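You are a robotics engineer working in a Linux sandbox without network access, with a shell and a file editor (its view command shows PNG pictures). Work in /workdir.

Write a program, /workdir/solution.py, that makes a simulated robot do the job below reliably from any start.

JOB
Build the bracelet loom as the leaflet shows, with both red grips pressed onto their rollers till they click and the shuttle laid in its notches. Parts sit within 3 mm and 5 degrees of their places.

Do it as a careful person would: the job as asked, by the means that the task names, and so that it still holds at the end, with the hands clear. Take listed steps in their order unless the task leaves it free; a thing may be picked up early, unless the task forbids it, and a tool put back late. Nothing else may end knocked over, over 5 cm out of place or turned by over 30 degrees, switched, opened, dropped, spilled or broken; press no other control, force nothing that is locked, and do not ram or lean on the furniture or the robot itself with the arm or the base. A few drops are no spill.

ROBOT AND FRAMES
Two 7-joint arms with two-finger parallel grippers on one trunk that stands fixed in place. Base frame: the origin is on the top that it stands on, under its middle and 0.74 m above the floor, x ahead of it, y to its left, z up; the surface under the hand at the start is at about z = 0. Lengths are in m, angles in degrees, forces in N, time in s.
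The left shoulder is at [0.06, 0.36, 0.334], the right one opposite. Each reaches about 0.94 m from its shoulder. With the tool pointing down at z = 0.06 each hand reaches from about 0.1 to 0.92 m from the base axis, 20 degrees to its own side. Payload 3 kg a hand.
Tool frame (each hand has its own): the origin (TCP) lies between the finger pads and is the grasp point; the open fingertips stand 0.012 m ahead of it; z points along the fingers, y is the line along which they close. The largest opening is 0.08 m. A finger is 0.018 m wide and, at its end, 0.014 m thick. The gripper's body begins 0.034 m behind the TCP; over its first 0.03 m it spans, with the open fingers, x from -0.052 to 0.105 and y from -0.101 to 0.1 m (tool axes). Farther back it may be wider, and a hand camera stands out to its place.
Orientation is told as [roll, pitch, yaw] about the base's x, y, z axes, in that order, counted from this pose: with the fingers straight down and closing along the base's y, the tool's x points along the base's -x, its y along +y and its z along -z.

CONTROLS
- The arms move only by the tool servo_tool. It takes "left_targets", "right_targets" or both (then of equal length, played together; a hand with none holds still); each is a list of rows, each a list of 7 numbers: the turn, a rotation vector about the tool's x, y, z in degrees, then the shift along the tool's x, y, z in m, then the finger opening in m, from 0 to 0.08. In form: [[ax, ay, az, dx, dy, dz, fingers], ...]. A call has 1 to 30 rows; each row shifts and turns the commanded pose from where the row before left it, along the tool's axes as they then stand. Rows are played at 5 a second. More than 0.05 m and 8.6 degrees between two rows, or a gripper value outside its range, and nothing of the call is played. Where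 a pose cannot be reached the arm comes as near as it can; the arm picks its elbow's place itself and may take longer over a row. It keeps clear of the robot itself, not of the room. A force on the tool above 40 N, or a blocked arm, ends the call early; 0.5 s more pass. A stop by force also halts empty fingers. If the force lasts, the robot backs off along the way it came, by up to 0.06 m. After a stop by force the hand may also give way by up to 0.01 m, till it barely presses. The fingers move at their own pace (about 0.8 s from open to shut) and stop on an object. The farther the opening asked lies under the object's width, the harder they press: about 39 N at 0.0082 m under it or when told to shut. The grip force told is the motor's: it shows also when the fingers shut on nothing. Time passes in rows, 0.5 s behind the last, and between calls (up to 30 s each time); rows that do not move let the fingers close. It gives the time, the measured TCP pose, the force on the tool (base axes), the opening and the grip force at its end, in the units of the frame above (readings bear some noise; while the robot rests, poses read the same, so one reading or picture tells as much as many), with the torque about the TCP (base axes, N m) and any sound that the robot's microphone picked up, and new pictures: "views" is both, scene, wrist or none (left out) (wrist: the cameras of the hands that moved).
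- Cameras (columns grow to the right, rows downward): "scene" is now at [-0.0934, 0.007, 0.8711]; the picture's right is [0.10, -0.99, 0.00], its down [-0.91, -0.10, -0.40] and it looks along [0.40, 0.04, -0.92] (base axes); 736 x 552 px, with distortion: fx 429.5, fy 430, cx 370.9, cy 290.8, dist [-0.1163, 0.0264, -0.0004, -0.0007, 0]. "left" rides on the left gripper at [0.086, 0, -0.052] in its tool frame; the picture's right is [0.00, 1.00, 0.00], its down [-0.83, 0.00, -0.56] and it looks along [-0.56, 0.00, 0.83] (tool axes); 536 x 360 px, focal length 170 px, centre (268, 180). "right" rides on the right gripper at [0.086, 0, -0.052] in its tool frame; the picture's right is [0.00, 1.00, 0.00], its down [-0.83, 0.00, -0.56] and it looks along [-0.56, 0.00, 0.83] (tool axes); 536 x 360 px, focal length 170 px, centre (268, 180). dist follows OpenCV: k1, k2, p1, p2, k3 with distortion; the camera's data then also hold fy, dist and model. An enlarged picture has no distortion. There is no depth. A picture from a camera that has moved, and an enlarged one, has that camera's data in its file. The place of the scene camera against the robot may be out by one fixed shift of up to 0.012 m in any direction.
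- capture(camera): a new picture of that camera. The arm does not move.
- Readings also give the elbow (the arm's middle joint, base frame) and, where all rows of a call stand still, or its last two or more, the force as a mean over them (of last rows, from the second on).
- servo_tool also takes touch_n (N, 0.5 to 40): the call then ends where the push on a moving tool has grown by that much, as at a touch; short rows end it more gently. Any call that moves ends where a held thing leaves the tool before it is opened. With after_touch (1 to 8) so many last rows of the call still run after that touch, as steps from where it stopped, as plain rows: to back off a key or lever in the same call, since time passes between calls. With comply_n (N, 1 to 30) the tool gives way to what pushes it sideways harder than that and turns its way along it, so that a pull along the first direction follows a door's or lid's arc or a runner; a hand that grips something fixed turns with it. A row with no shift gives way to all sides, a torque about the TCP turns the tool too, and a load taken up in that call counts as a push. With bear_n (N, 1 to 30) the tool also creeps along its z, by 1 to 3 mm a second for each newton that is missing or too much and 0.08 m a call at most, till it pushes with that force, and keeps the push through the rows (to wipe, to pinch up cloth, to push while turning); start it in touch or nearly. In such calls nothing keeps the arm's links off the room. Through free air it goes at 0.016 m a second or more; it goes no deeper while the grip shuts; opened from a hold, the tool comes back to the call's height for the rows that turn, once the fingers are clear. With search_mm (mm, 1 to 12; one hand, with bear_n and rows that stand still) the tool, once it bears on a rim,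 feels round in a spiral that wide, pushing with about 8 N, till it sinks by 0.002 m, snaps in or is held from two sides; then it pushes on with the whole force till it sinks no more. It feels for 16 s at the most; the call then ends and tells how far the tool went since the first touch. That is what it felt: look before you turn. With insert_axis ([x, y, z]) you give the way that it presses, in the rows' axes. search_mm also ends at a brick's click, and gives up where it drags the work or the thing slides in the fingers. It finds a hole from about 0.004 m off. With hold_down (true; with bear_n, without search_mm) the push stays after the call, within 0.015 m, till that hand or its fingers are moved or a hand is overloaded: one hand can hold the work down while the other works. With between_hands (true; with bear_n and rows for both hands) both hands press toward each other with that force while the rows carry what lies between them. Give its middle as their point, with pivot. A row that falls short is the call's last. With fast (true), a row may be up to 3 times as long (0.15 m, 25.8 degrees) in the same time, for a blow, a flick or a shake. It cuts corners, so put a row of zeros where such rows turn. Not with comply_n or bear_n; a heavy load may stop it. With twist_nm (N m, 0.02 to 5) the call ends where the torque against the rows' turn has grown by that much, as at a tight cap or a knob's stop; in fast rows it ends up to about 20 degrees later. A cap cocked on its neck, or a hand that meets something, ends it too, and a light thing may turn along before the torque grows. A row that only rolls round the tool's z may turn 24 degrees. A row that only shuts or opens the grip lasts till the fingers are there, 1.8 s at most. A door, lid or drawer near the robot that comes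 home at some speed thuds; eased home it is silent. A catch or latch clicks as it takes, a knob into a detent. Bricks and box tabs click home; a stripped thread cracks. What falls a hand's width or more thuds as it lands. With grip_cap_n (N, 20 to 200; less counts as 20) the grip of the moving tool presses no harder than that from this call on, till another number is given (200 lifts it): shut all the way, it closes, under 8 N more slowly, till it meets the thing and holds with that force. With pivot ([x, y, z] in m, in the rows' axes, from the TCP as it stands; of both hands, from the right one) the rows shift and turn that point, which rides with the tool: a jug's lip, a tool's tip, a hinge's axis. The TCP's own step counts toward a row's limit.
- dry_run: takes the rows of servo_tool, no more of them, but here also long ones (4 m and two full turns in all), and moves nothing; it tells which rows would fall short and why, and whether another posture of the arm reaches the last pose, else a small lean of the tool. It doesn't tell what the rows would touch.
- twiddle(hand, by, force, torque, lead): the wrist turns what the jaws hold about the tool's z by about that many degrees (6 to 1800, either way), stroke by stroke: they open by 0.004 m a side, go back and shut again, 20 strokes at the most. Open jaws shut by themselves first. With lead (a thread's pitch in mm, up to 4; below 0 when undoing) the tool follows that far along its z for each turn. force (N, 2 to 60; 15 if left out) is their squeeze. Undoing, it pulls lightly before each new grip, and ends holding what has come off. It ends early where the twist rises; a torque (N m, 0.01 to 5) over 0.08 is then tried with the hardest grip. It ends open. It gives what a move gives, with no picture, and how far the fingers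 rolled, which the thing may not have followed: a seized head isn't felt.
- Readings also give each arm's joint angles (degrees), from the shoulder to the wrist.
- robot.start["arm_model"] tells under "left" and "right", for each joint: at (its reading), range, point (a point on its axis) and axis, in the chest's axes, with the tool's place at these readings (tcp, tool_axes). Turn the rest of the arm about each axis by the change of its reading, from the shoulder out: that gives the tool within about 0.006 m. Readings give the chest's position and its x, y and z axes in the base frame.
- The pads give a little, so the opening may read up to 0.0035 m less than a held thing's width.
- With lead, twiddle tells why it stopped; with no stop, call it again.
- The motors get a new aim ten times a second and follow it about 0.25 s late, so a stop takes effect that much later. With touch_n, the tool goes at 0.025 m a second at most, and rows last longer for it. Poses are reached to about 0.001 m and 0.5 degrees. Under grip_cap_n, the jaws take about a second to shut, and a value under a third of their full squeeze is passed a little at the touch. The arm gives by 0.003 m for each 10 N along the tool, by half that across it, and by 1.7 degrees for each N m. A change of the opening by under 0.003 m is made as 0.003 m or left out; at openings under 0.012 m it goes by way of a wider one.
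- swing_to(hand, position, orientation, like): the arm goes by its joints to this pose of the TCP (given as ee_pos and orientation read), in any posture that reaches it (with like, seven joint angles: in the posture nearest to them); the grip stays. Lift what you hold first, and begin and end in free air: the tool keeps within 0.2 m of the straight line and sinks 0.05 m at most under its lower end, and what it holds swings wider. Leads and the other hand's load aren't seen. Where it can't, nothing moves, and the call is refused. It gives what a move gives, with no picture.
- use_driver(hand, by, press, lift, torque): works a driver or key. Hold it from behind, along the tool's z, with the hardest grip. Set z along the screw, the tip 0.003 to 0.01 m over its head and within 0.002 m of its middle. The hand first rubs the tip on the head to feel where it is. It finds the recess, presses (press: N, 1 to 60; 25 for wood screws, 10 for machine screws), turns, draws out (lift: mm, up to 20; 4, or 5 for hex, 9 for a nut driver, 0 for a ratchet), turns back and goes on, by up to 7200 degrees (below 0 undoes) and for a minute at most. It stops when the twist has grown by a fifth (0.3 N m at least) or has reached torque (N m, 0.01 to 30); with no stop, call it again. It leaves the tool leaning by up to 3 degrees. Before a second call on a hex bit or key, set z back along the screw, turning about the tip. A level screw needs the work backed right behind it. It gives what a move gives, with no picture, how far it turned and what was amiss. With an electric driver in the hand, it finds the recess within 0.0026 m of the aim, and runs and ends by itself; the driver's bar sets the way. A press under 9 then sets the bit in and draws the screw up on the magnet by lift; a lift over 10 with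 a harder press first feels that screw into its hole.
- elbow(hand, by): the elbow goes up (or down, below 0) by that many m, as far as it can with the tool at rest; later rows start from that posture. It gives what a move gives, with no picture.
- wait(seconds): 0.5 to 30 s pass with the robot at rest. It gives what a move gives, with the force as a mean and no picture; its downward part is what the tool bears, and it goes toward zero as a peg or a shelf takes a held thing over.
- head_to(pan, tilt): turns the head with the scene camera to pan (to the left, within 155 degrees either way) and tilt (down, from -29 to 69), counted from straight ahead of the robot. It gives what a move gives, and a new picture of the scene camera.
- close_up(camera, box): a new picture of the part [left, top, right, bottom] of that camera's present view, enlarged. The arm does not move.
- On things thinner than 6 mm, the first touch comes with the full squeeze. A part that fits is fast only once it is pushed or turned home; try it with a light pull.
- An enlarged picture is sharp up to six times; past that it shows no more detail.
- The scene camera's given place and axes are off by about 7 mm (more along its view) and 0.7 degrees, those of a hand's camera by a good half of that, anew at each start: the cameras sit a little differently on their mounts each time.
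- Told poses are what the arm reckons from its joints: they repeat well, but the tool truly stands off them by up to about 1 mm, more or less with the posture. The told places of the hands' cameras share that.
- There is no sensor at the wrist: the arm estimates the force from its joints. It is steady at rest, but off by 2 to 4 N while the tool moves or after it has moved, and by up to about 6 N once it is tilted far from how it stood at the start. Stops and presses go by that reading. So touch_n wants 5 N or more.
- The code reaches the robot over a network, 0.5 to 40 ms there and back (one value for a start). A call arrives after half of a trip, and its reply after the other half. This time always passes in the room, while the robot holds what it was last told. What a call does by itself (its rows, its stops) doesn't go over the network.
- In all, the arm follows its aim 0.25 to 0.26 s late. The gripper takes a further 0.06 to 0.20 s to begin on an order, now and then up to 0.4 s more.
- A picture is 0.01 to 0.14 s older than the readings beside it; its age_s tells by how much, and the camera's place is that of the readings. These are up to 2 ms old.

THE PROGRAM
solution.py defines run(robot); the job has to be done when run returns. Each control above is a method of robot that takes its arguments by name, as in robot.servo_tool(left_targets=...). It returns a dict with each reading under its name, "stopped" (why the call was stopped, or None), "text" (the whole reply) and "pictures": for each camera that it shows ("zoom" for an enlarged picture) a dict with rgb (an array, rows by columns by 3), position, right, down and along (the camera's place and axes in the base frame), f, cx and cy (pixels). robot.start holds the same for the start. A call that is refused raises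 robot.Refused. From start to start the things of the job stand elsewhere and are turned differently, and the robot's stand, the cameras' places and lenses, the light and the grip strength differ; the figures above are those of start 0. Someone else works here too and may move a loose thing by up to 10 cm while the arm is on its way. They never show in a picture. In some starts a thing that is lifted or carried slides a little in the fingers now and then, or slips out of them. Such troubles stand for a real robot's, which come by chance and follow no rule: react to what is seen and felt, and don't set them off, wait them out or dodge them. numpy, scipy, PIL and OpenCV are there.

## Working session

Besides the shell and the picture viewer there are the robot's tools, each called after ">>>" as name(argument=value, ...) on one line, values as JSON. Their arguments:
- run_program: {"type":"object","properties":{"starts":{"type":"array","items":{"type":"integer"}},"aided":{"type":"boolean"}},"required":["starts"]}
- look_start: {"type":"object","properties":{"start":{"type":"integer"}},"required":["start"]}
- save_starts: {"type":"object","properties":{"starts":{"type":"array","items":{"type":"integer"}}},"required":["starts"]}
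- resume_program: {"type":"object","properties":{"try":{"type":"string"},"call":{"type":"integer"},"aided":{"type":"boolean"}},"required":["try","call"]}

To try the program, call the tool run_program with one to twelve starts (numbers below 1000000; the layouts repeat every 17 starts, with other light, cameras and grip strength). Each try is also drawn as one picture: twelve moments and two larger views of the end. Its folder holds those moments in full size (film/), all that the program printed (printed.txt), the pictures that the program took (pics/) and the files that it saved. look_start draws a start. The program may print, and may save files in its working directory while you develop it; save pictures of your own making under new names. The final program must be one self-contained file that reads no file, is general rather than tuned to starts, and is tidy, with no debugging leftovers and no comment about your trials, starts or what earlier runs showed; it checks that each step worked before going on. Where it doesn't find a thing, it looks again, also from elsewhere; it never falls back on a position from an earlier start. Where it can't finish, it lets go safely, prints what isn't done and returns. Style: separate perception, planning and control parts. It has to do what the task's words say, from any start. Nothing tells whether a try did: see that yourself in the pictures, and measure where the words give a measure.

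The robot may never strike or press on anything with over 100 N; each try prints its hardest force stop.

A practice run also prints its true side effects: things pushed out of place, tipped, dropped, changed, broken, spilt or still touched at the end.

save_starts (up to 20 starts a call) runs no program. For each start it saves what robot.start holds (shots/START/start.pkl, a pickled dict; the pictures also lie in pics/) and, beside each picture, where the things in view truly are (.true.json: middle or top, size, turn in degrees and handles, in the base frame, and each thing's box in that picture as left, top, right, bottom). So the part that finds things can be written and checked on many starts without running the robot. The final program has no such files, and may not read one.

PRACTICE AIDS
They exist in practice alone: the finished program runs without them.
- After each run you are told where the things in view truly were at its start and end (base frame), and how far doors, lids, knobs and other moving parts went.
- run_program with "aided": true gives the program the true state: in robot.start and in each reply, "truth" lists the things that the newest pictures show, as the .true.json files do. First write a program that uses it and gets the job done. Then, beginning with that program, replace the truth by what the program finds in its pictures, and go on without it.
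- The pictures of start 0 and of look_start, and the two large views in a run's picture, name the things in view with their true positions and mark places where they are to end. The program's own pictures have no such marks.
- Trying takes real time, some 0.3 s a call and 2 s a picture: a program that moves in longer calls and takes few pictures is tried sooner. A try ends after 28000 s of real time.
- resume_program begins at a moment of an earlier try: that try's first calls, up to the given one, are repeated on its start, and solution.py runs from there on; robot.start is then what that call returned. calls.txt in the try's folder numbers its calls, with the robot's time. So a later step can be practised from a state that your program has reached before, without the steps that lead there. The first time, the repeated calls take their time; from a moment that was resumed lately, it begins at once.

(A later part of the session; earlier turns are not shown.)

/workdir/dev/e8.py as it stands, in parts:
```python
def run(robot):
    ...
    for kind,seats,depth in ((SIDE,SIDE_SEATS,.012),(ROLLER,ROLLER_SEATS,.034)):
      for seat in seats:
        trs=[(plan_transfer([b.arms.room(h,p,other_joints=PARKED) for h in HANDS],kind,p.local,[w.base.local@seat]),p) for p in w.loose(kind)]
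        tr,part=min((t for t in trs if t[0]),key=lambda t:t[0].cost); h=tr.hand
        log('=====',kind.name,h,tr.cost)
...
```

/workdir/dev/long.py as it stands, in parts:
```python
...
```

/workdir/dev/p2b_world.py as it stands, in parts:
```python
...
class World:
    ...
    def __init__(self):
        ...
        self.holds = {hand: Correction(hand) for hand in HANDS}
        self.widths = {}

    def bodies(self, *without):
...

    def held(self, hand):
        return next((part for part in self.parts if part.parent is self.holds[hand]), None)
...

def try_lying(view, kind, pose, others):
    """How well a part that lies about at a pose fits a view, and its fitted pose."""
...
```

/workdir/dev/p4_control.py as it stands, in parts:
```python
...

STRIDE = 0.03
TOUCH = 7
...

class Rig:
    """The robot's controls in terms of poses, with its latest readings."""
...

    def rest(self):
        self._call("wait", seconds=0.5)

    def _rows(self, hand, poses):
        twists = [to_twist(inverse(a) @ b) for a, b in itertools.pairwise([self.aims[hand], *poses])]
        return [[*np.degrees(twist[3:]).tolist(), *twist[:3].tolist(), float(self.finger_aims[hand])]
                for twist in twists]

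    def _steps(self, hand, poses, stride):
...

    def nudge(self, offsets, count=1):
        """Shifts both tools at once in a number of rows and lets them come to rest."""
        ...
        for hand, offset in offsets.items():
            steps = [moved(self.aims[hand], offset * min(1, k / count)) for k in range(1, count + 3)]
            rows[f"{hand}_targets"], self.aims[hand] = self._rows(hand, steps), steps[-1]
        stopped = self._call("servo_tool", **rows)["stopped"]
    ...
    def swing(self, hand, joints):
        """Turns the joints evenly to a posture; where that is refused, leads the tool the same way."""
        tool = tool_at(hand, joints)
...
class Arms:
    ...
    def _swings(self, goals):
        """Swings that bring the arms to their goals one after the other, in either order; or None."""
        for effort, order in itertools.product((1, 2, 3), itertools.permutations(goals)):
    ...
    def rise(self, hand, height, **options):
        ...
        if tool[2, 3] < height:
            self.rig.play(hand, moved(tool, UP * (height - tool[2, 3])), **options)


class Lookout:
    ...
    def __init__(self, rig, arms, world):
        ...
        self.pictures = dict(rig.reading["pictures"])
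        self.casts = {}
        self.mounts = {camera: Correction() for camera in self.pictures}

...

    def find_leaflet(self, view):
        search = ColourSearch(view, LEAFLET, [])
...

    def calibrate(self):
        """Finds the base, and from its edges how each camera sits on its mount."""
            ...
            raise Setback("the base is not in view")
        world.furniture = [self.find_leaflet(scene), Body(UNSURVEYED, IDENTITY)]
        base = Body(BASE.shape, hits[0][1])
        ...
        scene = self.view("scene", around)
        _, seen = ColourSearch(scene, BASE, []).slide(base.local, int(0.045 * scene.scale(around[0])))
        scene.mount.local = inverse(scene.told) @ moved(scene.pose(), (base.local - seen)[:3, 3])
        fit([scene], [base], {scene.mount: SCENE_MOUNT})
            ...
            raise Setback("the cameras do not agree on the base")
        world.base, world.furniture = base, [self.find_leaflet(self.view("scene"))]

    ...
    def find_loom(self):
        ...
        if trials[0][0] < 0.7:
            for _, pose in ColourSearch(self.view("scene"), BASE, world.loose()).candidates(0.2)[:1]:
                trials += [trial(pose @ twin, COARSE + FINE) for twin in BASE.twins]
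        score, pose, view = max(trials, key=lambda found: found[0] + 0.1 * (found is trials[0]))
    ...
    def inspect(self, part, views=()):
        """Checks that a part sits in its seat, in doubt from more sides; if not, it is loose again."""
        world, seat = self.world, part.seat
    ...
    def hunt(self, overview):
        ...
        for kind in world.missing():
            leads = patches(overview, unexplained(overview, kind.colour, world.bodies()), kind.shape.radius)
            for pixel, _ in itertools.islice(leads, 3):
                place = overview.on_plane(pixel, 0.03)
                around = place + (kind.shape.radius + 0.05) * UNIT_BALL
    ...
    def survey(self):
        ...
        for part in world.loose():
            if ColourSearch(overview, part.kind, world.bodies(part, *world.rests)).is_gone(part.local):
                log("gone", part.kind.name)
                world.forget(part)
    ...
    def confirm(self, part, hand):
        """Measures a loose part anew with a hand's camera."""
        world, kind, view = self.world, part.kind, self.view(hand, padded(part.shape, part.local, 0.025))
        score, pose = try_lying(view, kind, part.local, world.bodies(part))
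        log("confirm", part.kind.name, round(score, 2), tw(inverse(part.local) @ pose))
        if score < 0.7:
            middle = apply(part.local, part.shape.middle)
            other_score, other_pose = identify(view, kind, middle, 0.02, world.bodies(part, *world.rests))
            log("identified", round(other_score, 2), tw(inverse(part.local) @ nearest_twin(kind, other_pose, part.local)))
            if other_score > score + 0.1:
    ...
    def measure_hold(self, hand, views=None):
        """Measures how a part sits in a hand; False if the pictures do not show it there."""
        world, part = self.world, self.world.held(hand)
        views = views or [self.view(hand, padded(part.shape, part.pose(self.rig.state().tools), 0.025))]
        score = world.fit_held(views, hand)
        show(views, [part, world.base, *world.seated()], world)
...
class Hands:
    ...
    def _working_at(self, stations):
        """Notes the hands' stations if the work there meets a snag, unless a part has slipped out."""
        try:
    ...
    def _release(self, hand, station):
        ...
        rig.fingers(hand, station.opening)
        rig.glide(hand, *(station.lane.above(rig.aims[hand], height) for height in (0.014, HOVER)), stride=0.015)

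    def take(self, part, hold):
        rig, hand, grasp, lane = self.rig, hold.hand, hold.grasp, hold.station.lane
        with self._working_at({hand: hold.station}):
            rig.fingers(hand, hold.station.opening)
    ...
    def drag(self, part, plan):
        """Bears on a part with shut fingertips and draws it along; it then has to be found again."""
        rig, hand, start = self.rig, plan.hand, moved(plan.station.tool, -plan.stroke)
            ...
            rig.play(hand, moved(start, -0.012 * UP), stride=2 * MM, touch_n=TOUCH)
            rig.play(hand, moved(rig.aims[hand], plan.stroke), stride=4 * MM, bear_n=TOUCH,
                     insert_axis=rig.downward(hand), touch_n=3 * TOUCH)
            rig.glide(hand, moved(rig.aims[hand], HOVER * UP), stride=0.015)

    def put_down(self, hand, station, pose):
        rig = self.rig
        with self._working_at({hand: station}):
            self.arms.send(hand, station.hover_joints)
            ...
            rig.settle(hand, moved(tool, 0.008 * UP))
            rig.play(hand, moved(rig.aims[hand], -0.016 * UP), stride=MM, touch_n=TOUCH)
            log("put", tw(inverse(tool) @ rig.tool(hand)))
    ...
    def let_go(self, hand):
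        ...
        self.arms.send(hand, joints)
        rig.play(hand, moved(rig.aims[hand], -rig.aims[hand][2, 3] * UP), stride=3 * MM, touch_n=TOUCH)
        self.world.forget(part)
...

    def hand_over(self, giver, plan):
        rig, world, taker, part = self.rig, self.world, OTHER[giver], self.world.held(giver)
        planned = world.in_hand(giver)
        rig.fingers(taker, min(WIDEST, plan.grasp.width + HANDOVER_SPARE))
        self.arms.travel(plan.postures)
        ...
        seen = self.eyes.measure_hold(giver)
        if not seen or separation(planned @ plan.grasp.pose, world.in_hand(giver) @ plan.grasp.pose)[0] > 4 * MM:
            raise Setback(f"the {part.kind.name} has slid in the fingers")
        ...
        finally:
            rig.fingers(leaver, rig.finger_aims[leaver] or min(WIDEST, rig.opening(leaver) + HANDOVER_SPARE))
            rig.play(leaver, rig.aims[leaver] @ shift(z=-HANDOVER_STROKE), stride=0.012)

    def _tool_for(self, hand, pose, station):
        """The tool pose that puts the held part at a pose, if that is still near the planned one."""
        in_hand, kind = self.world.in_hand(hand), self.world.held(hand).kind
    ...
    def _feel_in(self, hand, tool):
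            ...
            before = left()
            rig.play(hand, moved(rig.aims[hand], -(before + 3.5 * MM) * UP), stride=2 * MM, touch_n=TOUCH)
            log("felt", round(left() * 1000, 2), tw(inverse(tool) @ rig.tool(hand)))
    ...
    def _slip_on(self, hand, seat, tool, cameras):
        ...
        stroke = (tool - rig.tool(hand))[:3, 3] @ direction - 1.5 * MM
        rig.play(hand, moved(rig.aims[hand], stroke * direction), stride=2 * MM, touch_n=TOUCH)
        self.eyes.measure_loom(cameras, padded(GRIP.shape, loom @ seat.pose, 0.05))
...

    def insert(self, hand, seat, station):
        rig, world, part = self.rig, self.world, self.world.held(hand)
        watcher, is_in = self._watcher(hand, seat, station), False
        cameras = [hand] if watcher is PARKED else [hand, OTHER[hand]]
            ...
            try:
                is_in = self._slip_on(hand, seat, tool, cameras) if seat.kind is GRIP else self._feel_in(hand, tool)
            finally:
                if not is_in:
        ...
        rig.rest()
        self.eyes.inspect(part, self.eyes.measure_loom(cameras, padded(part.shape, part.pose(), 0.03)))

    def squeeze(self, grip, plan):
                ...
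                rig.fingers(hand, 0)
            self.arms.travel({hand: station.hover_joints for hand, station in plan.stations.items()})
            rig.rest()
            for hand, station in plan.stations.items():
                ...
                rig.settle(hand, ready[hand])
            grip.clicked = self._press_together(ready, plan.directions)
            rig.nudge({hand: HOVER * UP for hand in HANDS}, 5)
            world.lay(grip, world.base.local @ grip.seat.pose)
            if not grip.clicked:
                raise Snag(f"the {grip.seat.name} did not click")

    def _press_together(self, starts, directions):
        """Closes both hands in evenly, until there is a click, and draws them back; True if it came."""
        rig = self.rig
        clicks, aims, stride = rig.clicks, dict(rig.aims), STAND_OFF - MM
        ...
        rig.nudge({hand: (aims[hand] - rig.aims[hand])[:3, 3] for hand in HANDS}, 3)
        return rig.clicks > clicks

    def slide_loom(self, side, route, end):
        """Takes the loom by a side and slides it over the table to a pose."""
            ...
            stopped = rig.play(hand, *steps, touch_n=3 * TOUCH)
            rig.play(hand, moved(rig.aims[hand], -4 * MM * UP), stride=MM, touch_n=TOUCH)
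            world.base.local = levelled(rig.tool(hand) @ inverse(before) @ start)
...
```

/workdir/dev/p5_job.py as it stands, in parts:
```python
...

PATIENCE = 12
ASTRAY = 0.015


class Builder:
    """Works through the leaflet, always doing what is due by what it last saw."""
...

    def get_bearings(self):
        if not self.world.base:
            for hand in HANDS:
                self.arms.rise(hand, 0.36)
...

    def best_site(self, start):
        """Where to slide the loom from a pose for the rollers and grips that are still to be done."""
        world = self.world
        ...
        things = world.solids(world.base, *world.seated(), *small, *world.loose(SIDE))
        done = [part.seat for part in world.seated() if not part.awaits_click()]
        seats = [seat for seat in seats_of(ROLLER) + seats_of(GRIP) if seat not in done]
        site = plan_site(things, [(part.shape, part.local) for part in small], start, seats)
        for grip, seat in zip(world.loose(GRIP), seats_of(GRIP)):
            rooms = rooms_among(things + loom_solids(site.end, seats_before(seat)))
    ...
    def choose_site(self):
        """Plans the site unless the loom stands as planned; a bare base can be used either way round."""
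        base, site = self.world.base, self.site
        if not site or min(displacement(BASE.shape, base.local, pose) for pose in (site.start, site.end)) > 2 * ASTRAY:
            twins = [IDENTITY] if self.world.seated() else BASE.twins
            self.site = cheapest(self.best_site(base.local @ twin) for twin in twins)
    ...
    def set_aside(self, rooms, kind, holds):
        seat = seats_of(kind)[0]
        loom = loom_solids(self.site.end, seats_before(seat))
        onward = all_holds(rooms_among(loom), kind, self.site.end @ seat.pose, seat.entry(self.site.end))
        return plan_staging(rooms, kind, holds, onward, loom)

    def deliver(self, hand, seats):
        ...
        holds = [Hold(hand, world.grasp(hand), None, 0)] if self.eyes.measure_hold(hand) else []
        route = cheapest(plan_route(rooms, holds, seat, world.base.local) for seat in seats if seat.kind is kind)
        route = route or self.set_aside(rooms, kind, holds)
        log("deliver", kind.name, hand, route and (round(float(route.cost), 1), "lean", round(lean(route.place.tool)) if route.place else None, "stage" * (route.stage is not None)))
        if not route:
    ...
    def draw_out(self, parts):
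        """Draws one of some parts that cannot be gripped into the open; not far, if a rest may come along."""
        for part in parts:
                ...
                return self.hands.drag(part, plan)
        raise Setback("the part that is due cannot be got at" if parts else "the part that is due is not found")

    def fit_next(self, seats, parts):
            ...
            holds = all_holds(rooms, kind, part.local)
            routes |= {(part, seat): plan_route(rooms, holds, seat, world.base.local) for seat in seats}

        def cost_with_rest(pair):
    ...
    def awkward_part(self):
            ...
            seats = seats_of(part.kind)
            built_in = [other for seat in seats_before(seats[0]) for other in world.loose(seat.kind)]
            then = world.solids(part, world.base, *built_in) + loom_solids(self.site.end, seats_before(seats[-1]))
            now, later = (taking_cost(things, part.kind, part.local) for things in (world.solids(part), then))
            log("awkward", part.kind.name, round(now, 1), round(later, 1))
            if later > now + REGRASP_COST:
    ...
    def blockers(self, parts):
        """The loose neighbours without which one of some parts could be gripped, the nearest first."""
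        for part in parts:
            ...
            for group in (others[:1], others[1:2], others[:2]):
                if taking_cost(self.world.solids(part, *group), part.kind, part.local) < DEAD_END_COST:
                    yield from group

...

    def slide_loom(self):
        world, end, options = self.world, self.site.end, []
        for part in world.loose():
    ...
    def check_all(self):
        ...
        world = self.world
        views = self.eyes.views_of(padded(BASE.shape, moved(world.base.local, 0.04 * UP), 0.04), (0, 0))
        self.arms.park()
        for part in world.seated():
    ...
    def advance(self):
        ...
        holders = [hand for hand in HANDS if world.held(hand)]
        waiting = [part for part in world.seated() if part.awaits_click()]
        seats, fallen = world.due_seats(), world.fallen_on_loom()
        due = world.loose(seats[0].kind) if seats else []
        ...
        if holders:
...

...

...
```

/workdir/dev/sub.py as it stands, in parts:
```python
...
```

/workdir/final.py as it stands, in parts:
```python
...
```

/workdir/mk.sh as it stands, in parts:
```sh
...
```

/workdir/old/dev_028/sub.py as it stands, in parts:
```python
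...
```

```bash
cd /workdir && grep -hE "^INSPECT (left|right) grip" runs/03[47]_*/log.txt runs/02[89]*/log.txt runs/030*/log.txt | sed -E "s/\[('left'|'right'|, )+\]/&/; s/ +/ /g" | awk '{print}' | cut -c1-110 | head -40; grep -E "^squeeze|heard" runs/037_start46/log.txt | cut -c1-100 | head -30
```

```text
INSPECT left grip ['left', 'right'] 0.73 [ -6.38 -0.1 -2.09 0.93 -14.41 0.24]
INSPECT right grip ['right', 'left'] 0.76 [-0.25 -0.12 -0.4 -1.09 -0.22 -0.27]
INSPECT left grip ['left', 'left', 'right', 'right'] 0.76 [ 1. 0.36 -0.27 -1.89 -1.4 -0.61]
INSPECT right grip ['left', 'left', 'right', 'right'] 0.76 [ 0.09 -0.43 -0.54 -1.01 -0.61 -0.38]
INSPECT left grip ['right', 'left'] 0.88 [-1. 0.18 -0.21 0.85 -0.05 -0.19]
INSPECT right grip ['left', 'right'] 0.79 [-1.57 0.46 0.7 0.68 -0.25 -0.46]
INSPECT left grip ['left', 'left', 'right', 'right'] 0.78 [ 0.57 0.74 -0.15 6.27 -0.41 -0.24]
INSPECT right grip ['left', 'left', 'right', 'right'] 0.8 [-0.21 0.55 -0.55 0.04 0.17 0.25]
INSPECT right grip ['left', 'right'] 0.83 [-1. -0.12 0.16 -0.65 -2.94 1.26]
INSPECT left grip ['right', 'left'] 0.71 [-1.42 0.04 -0.92 2.06 -0.42 0. ]
INSPECT right grip ['left', 'left', 'right', 'right'] 0.84 [ 0.16 0.12 -0.38 8.13 0.31 -0.71]
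INSPECT left grip ['left', 'left', 'right', 'right'] 0.78 [ 0.05 0.48 -0.66 -11.17 0.58 -0.05]
INSPECT right grip ['left', 'right'] 0.89 [-1.19 -0.58 -0.27 -2.84 -0.51 -0.01]
INSPECT left grip ['right', 'left'] 0.73 [-1.66 -1.06 -0.48 4.51 0.18 -0.07]
INSPECT right grip ['left', 'right'] 0.76 [-0.36 0.26 -0.54 0.93 0.04 -0.31]
INSPECT right grip ['left', 'left', 'right', 'right'] 0.78 [-0.2 -0.36 -0.84 -2.09 -0.16 -0.04]
INSPECT left grip ['left', 'left', 'right', 'right'] 0.78 [ 0.56 -0.47 -0.27 -3.31 -0.37 -0.23]
INSPECT right grip ['right', 'left'] 0.78 [-1.66 0.46 -0.76 2.87 -1.72 0.91]
INSPECT left grip ['left', 'right'] 0.86 [-1.12 0.54 -0.31 3.68 -0.13 -0.21]
INSPECT right grip ['left', 'right'] 0.84 [-1.8 -0.48 -0.37 -0.5 0. -0.04]
INSPECT left grip ['right', 'left'] 0.7 [-1.6 0.13 -1.11 -3.15 -0.07 -0. ]
INSPECT left grip ['left', 'left', 'right', 'right'] 0.76 [ 0.63 0.42 0.12 4.46 -0.46 -0.01]
INSPECT right grip ['left', 'left', 'right', 'right'] 0.78 [ 0.23 -0.46 -0.28 -4.13 -0.22 -0.26]
INSPECT right grip ['left', 'right'] 0.87 [-1.1 0.62 -1.33 -0.39 0.15 0.07]
INSPECT left grip ['left', 'right'] 0.86 [-0.38 -0.42 -0.45 -1.07 -0.64 -0.5 ]
INSPECT left grip ['right', 'left'] 0.88 [-1.32 -0.33 -0.47 2.92 -0.31 -0.14]
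INSPECT right grip ['right', 'left'] 0.81 [-0.65 0.28 -0.38 -1.21 -0.38 -0.3 ]
INSPECT right grip ['right', 'left'] 0.73 [-0.95 0.27 -0.28 4.05 -1.45 0.53]
INSPECT left grip ['left', 'right'] 0.86 [-1.85 0.2 -0.37 0.69 -0.57 0.3 ]
INSPECT left grip ['left', 'left', 'right', 'right'] 0.81 [ 1.85 0.01 0.61 -1.32 -0.37 0.05]
INSPECT right grip ['left', 'left', 'right', 'right'] 0.82 [ 1.84 -0.45 0.05 9.21 -0.89 0.07]
INSPECT left grip ['right', 'left'] 0.9 [-1.21 0.58 -0.53 1.25 -0.43 -0.04]
squeeze -0.3 1.4 [[-0.0, -0.1, -0.4], [-0.1, 0.5, 0.2]]
squeeze 4.7 1.2 [[0.6, 4.8, 0.3], [-0.5, -4.6, 0.4]]
squeeze 5.8 1.1 [[-0.1, 5.2, 0.5], [0.2, -6.3, 0.3]]
squeeze 6.8 3.6 [[-0.2, 7.2, -0.5], [0.2, -6.4, 0.3]]
squeeze 7.4 5.7 [[0.0, 7.5, -0.5], [-0.0, -7.4, -0.8]]
squeeze 7.6 9.3 [[-0.1, 8.1, 0.1], [0.1, -7.1, 0.1]]
squeeze 7.7 11.1 [[0.4, 8.1, -0.4], [-0.2, -7.3, 0.2]]
squeeze 7.8 13.2 [[0.4, 7.8, -0.1], [-0.2, -7.8, -0.1]]
squeeze 7.8 16.5 [[-0.4, 7.8, -0.4], [-0.2, -7.7, 0.3]]
  #521 t806.2 servo_tool left 3  [0.3018, 0.0028, 0.0661] [0.2, -14.4, -66.8] F [-5.9, 16.3, 2.8] M 
squeeze 7.8 19.3 [[-0.4, 7.8, -0.2], [-0.3, -7.8, -0.0]]
squeeze -0.1 -1.1 [[0.4, 0.0, -0.0], [0.3, 0.2, 0.1]]
squeeze 4.7 -1.0 [[-0.3, 4.4, 0.3], [-0.6, -4.9, 0.1]]
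squeeze 5.8 1.5 [[-0.4, 6.0, 0.2], [0.1, -5.6, 0.0]]
squeeze 6.4 4.2 [[0.3, 6.1, -0.1], [0.1, -6.6, 0.0]]
squeeze 6.5 8.6 [[0.5, 6.0, -0.4], [0.1, -6.9, 0.1]]
squeeze 6.6 11.4 [[0.3, 6.2, -0.5], [-0.5, -7.1, 0.4]]
squeeze 6.7 14.2 [[0.4, 6.1, -0.4], [-0.6, -7.3, 0.2]]
  #637 t977.3 servo_tool left 3  [0.1135, -0.078, 0.0665] [20.0, 4.0, 114.1] F [-6.7, 16.0, 4.3] M [
squeeze 6.8 16.6 [[0.6, 6.4, -0.4], [-0.2, -7.2, -0.1]]
```

```bash
cd /workdir && cat > /tmp/e4.py <<'EOF'
exec(open('dev/sub.py').read())
block('p4','STRIDE = 0.03','class Rig','''# The length of a row in free air, and how near to its seat a part has to sink.
STRIDE, HOME = 0.03, 1.8 * MM
# Forces in newtons: what counts as a touch, and the most that a grip is pressed with.
TOUCH, FIRMEST = 7, 30
# Agreements between a model and the pictures.
CONVINCING, LIKELY = 0.45, 0.33
# Where to look for what is not found: places on the table, and pans and tilts of the head.
SEARCH_PLACES = ((0.3, -0.5), (0.15, -0.15), (0.42, -0.2), (0.15, 0.15), (0.42, 0.2), (0.3, 0.5))
HEAD_TURNS = ((0, 65), (15, 60), (-15, 60))


''')
sub('p4',
'''    def rest(self):
''','''    def turn_head(self, pan, tilt):
        return self._call("head_to", pan=pan, tilt=tilt)["pictures"]["scene"]

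    def rest(self):
''',
'''        twists = [to_twist(inverse(a) @ b) for a, b in itertools.pairwise([self.aims[hand], *poses])]
        return [[*np.degrees(twist[3:]).tolist(), *twist[:3].tolist(), float(self.finger_aims[hand])]
                for twist in twists]
''','''        twists = [to_twist(inverse(a) @ b) for a, b in zip([self.aims[hand], *poses], poses)]
        return [np.r_[np.degrees(twist[3:]), twist[:3], self.finger_aims[hand]].tolist()
                for twist in twists]
''',
'''    def nudge(self''','''    def move_by(self, hand, offset, **options):
        """Shifts a tool in a straight line; returns why it stopped early, if it did."""
        return self.play(hand, moved(self.aims[hand], offset), **options)

    def nudge(self''',
'''            steps = [moved(self.aims[hand], offset * min(1, k / count)) for k in range(1, count + 3)]
''','''            shares = ramp(np.arange(1, count + 3), 0, count)
            steps = [moved(self.aims[hand], offset * share) for share in shares]
''',
'Turns the joints evenly to a posture; where that is refused, leads the tool the same way.','Turns the joints evenly to a posture; if that is refused, leads the tool the same way.',
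'Swings that bring the arms to their goals one after the other, in either order; or None.','Swings that bring the arms to their goals one by one, in either order; or None.',
'''            self.rig.play(hand, moved(tool, UP * (height - tool[2, 3])), **options)
''','''            self.rig.move_by(hand, (height - tool[2, 3]) * UP, **options)
''',
'''        self.casts = {}
''','''        self.casts, self.head_turns = {}, itertools.cycle(HEAD_TURNS)
''')
block('p4','    def find_leaflet(','    def calibrate(','''    def turn_head(self):
        """Gives the scene camera another view of the table."""
        self.pictures["scene"], self.casts = self.rig.turn_head(*next(self.head_turns)), {}

''')
sub('p2b','''def try_lying(''','''def find_leaflet(view):
    """The leaflet, which stands at the far side of the table and faces the robot."""
    search = ColourSearch(view, LEAFLET, [])
    places = np.array(list(itertools.product((0.5, 0.6), np.linspace(-0.3, 0.3, 5), [0.13])))
    hits = [search.best_turn(pixel, 35, IDENTITY, (-98, -90, -82))
            for pixel in view.project(places)]
    boards = [Body(LEAFLET.shape, pose) for _, pose in hits]
    for board in boards:
        fit([view], [board], {board: (20, 20, 6, 0.5, 0.5, 5)}, reaches=COARSE + FINE[:1])
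    return max(boards, key=lambda board: agreement([view], [board]))


def try_lying(''',
'''        self.widths = {}
''','''        self.widths, self.clicked_seats = {}, set()
''')
sub('p4','[self.find_leaflet(scene)','[find_leaflet(scene)','[self.find_leaflet(self.view','[find_leaflet(self.view',
'''        _, seen = ColourSearch(scene, BASE, []).slide(base.local, int(0.045 * scene.scale(around[0])))
''','''        slack = int(0.045 * scene.scale(around[0]))
        _, seen = ColourSearch(scene, BASE, []).slide(base.local, slack)
''',
'''            for _, pose in ColourSearch(self.view("scene"), BASE, world.loose()).candidates(0.2)[:1]:
''','''            search = ColourSearch(self.view("scene"), BASE, world.loose())
            for _, pose in search.candidates(0.2)[:1]:
''',
'Checks that a part sits in its seat, in doubt from more sides; if not, it is loose again.','Checks that a part is in its seat, in doubt from more sides; if not, it is loose.',
'''            leads = patches(overview, unexplained(overview, kind.colour, world.bodies()), kind.shape.radius)
            for pixel, _ in itertools.islice(leads, 3):
''','''            mask = unexplained(overview, kind.colour, world.bodies())
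            for pixel, _ in itertools.islice(patches(overview, mask, kind.shape.radius), 3):
''',
'''            if ColourSearch(overview, part.kind, world.bodies(part, *world.rests)).is_gone(part.local):
''','''            others = world.bodies(part, *world.rests)
            if ColourSearch(overview, part.kind, others).is_gone(part.local):
''',
'''        world, kind, view = self.world, part.kind, self.view(hand, padded(part.shape, part.local, 0.025))
''','''        world, kind = self.world, part.kind
        view = self.view(hand, padded(part.shape, part.local, 0.025))
''',
'''            middle = apply(part.local, part.shape.middle)
            other_score, other_pose = identify(view, kind, middle, 0.02, world.bodies(part, *world.rests))
''','''            middle, others = apply(part.local, part.shape.middle), world.bodies(part, *world.rests)
            other_score, other_pose = identify(view, kind, middle, 0.02, others)
''',
'''        world, part = self.world, self.world.held(hand)
        views = views or [self.view(hand, padded(part.shape, part.pose(self.rig.state().tools), 0.025))]
''','''        world, part, tools = self.world, self.world.held(hand), self.rig.state().tools
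        views = views or [self.view(hand, padded(part.shape, part.pose(tools), 0.025))]
''',
"Notes the hands' stations if the work there meets a snag, unless a part has slipped out.","Notes the stations if the work there meets a snag, unless a part has slipped out.",
'''        rig.glide(hand, *(station.lane.above(rig.aims[hand], height) for height in (0.014, HOVER)), stride=0.015)
''','''        way_up = [station.lane.above(rig.aims[hand], height) for height in (0.014, HOVER)]
        rig.glide(hand, *way_up, stride=0.015)
''',
'Bears on a part with shut fingertips and draws it along; it then has to be found again.','Bears on a part with shut fingertips and draws it along; it has to be found again.',
'''            rig.play(hand, moved(rig.aims[hand], plan.stroke), stride=4 * MM, bear_n=TOUCH,
                     insert_axis''','''            rig.move_by(hand, plan.stroke, stride=4 * MM, bear_n=TOUCH,
                        insert_axis''',
'rig.play(hand, moved(rig.aims[hand], -0.016 * UP), stride','rig.move_by(hand, -0.016 * UP, stride',
'rig.play(hand, moved(rig.aims[hand], -rig.aims[hand][2, 3] * UP), stride','rig.move_by(hand, -rig.aims[hand][2, 3] * UP, stride',
'rig.play(hand, moved(rig.aims[hand], -(before + 3.5 * MM) * UP), stride','rig.move_by(hand, -(before + 3.5 * MM) * UP, stride',
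'rig.play(hand, moved(rig.aims[hand], stroke * direction), stride','rig.move_by(hand, stroke * direction, stride',
'rig.play(hand, moved(rig.aims[hand], -4 * MM * UP), stride','rig.move_by(hand, -4 * MM * UP, stride',
'''        planned = world.in_hand(giver)
''','''        planned = world.in_hand(giver) @ plan.grasp.pose
''','separation(planned @ plan.grasp.pose, ','separation(planned, ',
'''            rig.fingers(leaver, rig.finger_aims[leaver] or min(WIDEST, rig.opening(leaver) + HANDOVER_SPARE))
''','''            if rig.finger_aims[leaver] == 0:
                rig.fingers(leaver, min(WIDEST, rig.opening(leaver) + HANDOVER_SPARE))
''',
'The tool pose that puts the held part at a pose, if that is still near the planned one.','The tool pose that puts the held part at a pose, if that is near the planned one.',
'''                is_in = self._slip_on(hand, seat, tool, cameras) if seat.kind is GRIP else self._feel_in(hand, tool)
''','''                is_in = (self._slip_on(hand, seat, tool, cameras) if seat.kind is GRIP
                         else self._feel_in(hand, tool))
''',
'''        self.eyes.inspect(part, self.eyes.measure_loom(cameras, padded(part.shape, part.pose(), 0.03)))
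''','''        views = self.eyes.measure_loom(cameras, padded(part.shape, part.pose(), 0.03))
        self.eyes.inspect(part, views)
''',
'''            self.arms.travel({hand: station.hover_joints for hand, station in plan.stations.items()})
''','''            self.arms.travel({hand: plan.stations[hand].hover_joints for hand in HANDS})
''',
'''            grip.clicked = self._press_together(ready, plan.directions)
''','''            heard, force = self._press_together(ready, plan.directions)
            # A grip that clicked before it was lost from sight and found again cannot click twice.
            grip.clicked = heard or (force > FIRMEST and grip.seat in world.clicked_seats)
''',
'''                raise Snag(f"the {grip.seat.name} did not click")
''','''                raise Snag(f"the {grip.seat.name} did not click")
            world.clicked_seats.add(grip.seat)
''',
'''        """Closes both hands in evenly, until there is a click, and draws them back; True if it came."""
''','''        """Closes both hands in evenly until there is a click, and draws them back.

        Returns whether the click came, and the force that was reached.
        """
''','''        return rig.clicks > clicks

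''','''        return rig.clicks > clicks, float(force)

''',
'''    def take(self, part, hold):
''','''    def take(self, part, hold):
        """Looks at a loose part from above, grips it and lifts it."""
''','''    def put_down(self, hand, station, pose):
''','''    def put_down(self, hand, station, pose):
        """Lays the held part on the table at a pose."""
''','''    def hand_over(self, giver, plan):
''','''    def hand_over(self, giver, plan):
        """Passes the held part to the other hand; the giver only lets go once that has it."""
''','''    def insert(self, hand, seat, station):
''','''    def insert(self, hand, seat, station):
        """Puts the held part into a seat, lets go of it and checks that it sits there."""
''')

block('p5','PATIENCE = 12','class Builder','''# How many steps in a row may bring the loom no further, and how often it may be slid.
PATIENCE, MOST_SLIDES = 12, 4
# How far the loom may stand from where it is planned to stand.
ASTRAY = 0.015


''')
sub('p5','self.slides < 4','self.slides < MOST_SLIDES',
'Where to slide the loom from a pose for the rollers and grips that are still to be done.','Where to slide the loom from a pose for the rollers and grips that are not done.',
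'Plans the site unless the loom stands as planned; a bare base can be used either way round.','Plans the site unless the loom stands as planned; a bare base works either way round.',
'''        if not site or min(displacement(BASE.shape, base.local, pose) for pose in (site.start, site.end)) > 2 * ASTRAY:
''','''        planned = (site.start, site.end) if site else ()
        if all(displacement(BASE.shape, base.local, pose) > 2 * ASTRAY for pose in planned):
''',
'''        seat = seats_of(kind)[0]
        loom = loom_solids(self.site.end, seats_before(seat))
        onward = all_holds(rooms_among(loom), kind, self.site.end @ seat.pose, seat.entry(self.site.end))
''','''        """A route to a free spot from which a part is easily brought to its seat later on."""
        seat, site = seats_of(kind)[0], self.site.end
        loom = loom_solids(site, seats_before(seat))
        onward = all_holds(rooms_among(loom), kind, site @ seat.pose, seat.entry(site))
''',
'''        route = cheapest(plan_route(rooms, holds, seat, world.base.local) for seat in seats if seat.kind is kind)
''','''        route = cheapest(plan_route(rooms, holds, seat, world.base.local)
                         for seat in seats if seat.kind is kind)
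''',
'Draws one of some parts that cannot be gripped into the open; not far, if a rest may come along.','Draws a part that cannot be gripped into the open; not far, if a rest may come along.',
'''        raise Setback("the part that is due cannot be got at" if parts else "the part that is due is not found")
''','''        raise Setback(f"the part that is due {'cannot be got at' if parts else 'is not found'}")
''',
'''            routes |= {(part, seat): plan_route(rooms, holds, seat, world.base.local) for seat in seats}
''','''            for seat in seats:
                routes[part, seat] = plan_route(rooms, holds, seat, world.base.local)
''',
'''            built_in = [other for seat in seats_before(seats[0]) for other in world.loose(seat.kind)]
            then = world.solids(part, world.base, *built_in) + loom_solids(self.site.end, seats_before(seats[-1]))
            now, later = (taking_cost(things, part.kind, part.local) for things in (world.solids(part), then))
''','''            used = [other for seat in seats_before(seats[0]) for other in world.loose(seat.kind)]
            loom = loom_solids(self.site.end, seats_before(seats[-1]))
            now = taking_cost(world.solids(part), part.kind, part.local)
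            later = taking_cost(world.solids(part, world.base, *used) + loom, part.kind, part.local)
''',
'The loose neighbours without which one of some parts could be gripped, the nearest first.','The loose neighbours without which one of some parts could be gripped, nearest first.',
'''                if taking_cost(self.world.solids(part, *group), part.kind, part.local) < DEAD_END_COST:
''','''                things = self.world.solids(part, *group)
                if taking_cost(things, part.kind, part.local) < DEAD_END_COST:
''',
'''        views = self.eyes.views_of(padded(BASE.shape, moved(world.base.local, 0.04 * UP), 0.04), (0, 0))
''','''        around = padded(BASE.shape, moved(world.base.local, 0.04 * UP), 0.04)
        views = self.eyes.views_of(around, (0, 0))
''',
'''        undone += [f"the {part.seat.name} has not clicked" for part in world.seated() if part.awaits_click()]
''','''        undone += [f"the {grip.seat.name} has not clicked" for grip in world.unclicked()]
''',
'''        waiting = [part for part in world.seated() if part.awaits_click()]
''','','''        elif waiting:
            self.press_home(waiting[0])
''','''        elif world.unclicked():
            self.press_home(world.unclicked()[0])
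''',
'''        done = [part.seat for part in world.seated() if not part.awaits_click()]
        seats = [seat for seat in seats_of(ROLLER) + seats_of(GRIP) if seat not in done]
        site = plan_site(things, [(part.shape, part.local) for part in small], start, seats)
''','''        small_solids = [(part.shape, part.local) for part in small]
        site = plan_site(things, small_solids, start, self.cramped_seats())
''',
'''    def best_site(self''','''    def cramped_seats(self):
        """The seats that need the most room, those of rollers and grips, unless they are done."""
        done = [part.seat for part in self.world.seated() if not part.awaits_click()]
        return [seat for seat in seats_of(ROLLER) + seats_of(GRIP) if seat not in done]

    def best_site(self''','Where to slide the loom from a pose for the rollers and grips that are not done.','Where to slide the loom from a pose, with the cost of bringing the grips there.',
'''        off_site = displacement(BASE.shape, world.base.local, self.site.end) > ASTRAY
''','','''        elif off_site and len(world.seated(SIDE)) == 2 and not fallen and self.slides < MOST_SLIDES:
''','''        elif self.slide_is_due() and not fallen:
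''','''    def slide_loom(self):
''','''    def slide_is_due(self):
        """True if the loom is off its site, has both sides to be taken by, and needs the room."""
        off_site = displacement(BASE.shape, self.world.base.local, self.site.end) > ASTRAY
        has_sides = len(self.world.seated(SIDE)) == 2
        return off_site and has_sides and any(self.cramped_seats()) and self.slides < MOST_SLIDES

    def slide_loom(self):
        """Slides the loom to its site, or first clears a part out of its way."""
''','''    def get_bearings(self):
''','''    def get_bearings(self):
        """Finds the base, trues the cameras and finds the parts."""
''','''    def give_up(self):
''','''    def give_up(self):
        """Puts down what the hands hold, parks the arms and tells what is not done."""
''',
'''        """Gets the hands clear after a setback."""
''','''        """Gets the hands clear after a setback; without the base, also looks from elsewhere."""
''','''            self.arms.rise(hand, 0.16, touch_n=2 * TOUCH)
''','''            self.arms.rise(hand, 0.16, touch_n=2 * TOUCH)
        if not world.base:
            self.eyes.turn_head()
''',
'''            except Setback as setback:
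''','''            except (Setback, *BAD_PICTURE_ERRORS) as setback:
''','''ASTRAY = 0.015
''','''ASTRAY = 0.015
# What a fit raises if a picture gives it nothing to work on.
BAD_PICTURE_ERRORS = (ValueError, ArithmeticError, cv2.error)
''')
sub('p2b','''    def held(self, hand):''','''    def unclicked(self):
        return [grip for grip in self.seated(GRIP) if not grip.clicked]

    def held(self, hand):''')
sub('p5','log("SETBACK", setback)','log("SETBACK", setback, "" if isinstance(setback, Setback) else _tb.format_exc())')
EOF
python /tmp/e4.py; python dev/long.py; python final.py; python dev/lint.py
```

```text
2945 lines; >110: 0 >100: 0
used once: ['run']
fit long 31
__init__ unused {'self'}
expected unused {'self'}
scan long 34
path long 31
undefined: set()
```

```bash
cd /workdir && python - <<'EOF'
exec(open('dev/sub.py').read())
sub('p5','''# What a fit raises if a picture gives it nothing to work on.
BAD_PICTURE_ERRORS = (ValueError, ArithmeticError, cv2.error)
''','','''            except (Setback, *BAD_PICTURE_ERRORS) as setback:
''','''            except Exception as setback:  # Whatever has gone wrong, the hands must get clear.
''')
EOF
cat > dev/zhead.py <<'EOF'


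_cal0=Lookout.calibrate; _F=[0]
def _cal(self):
    c=[t['centre'][:2] for t in self.rig.robot.start['truth'] if t['name']=='loom base'][0]
    _F[0]+=1
    if _F[0]<=int(c[0]*1000)%4: raise Setback('forced')
    _cal0(self)
Lookout.calibrate=_cal
EOF
python dev/long.py; ./mk.sh dev/zdebug.py dev/zhead.py
```

```text
3065 solution.py
```

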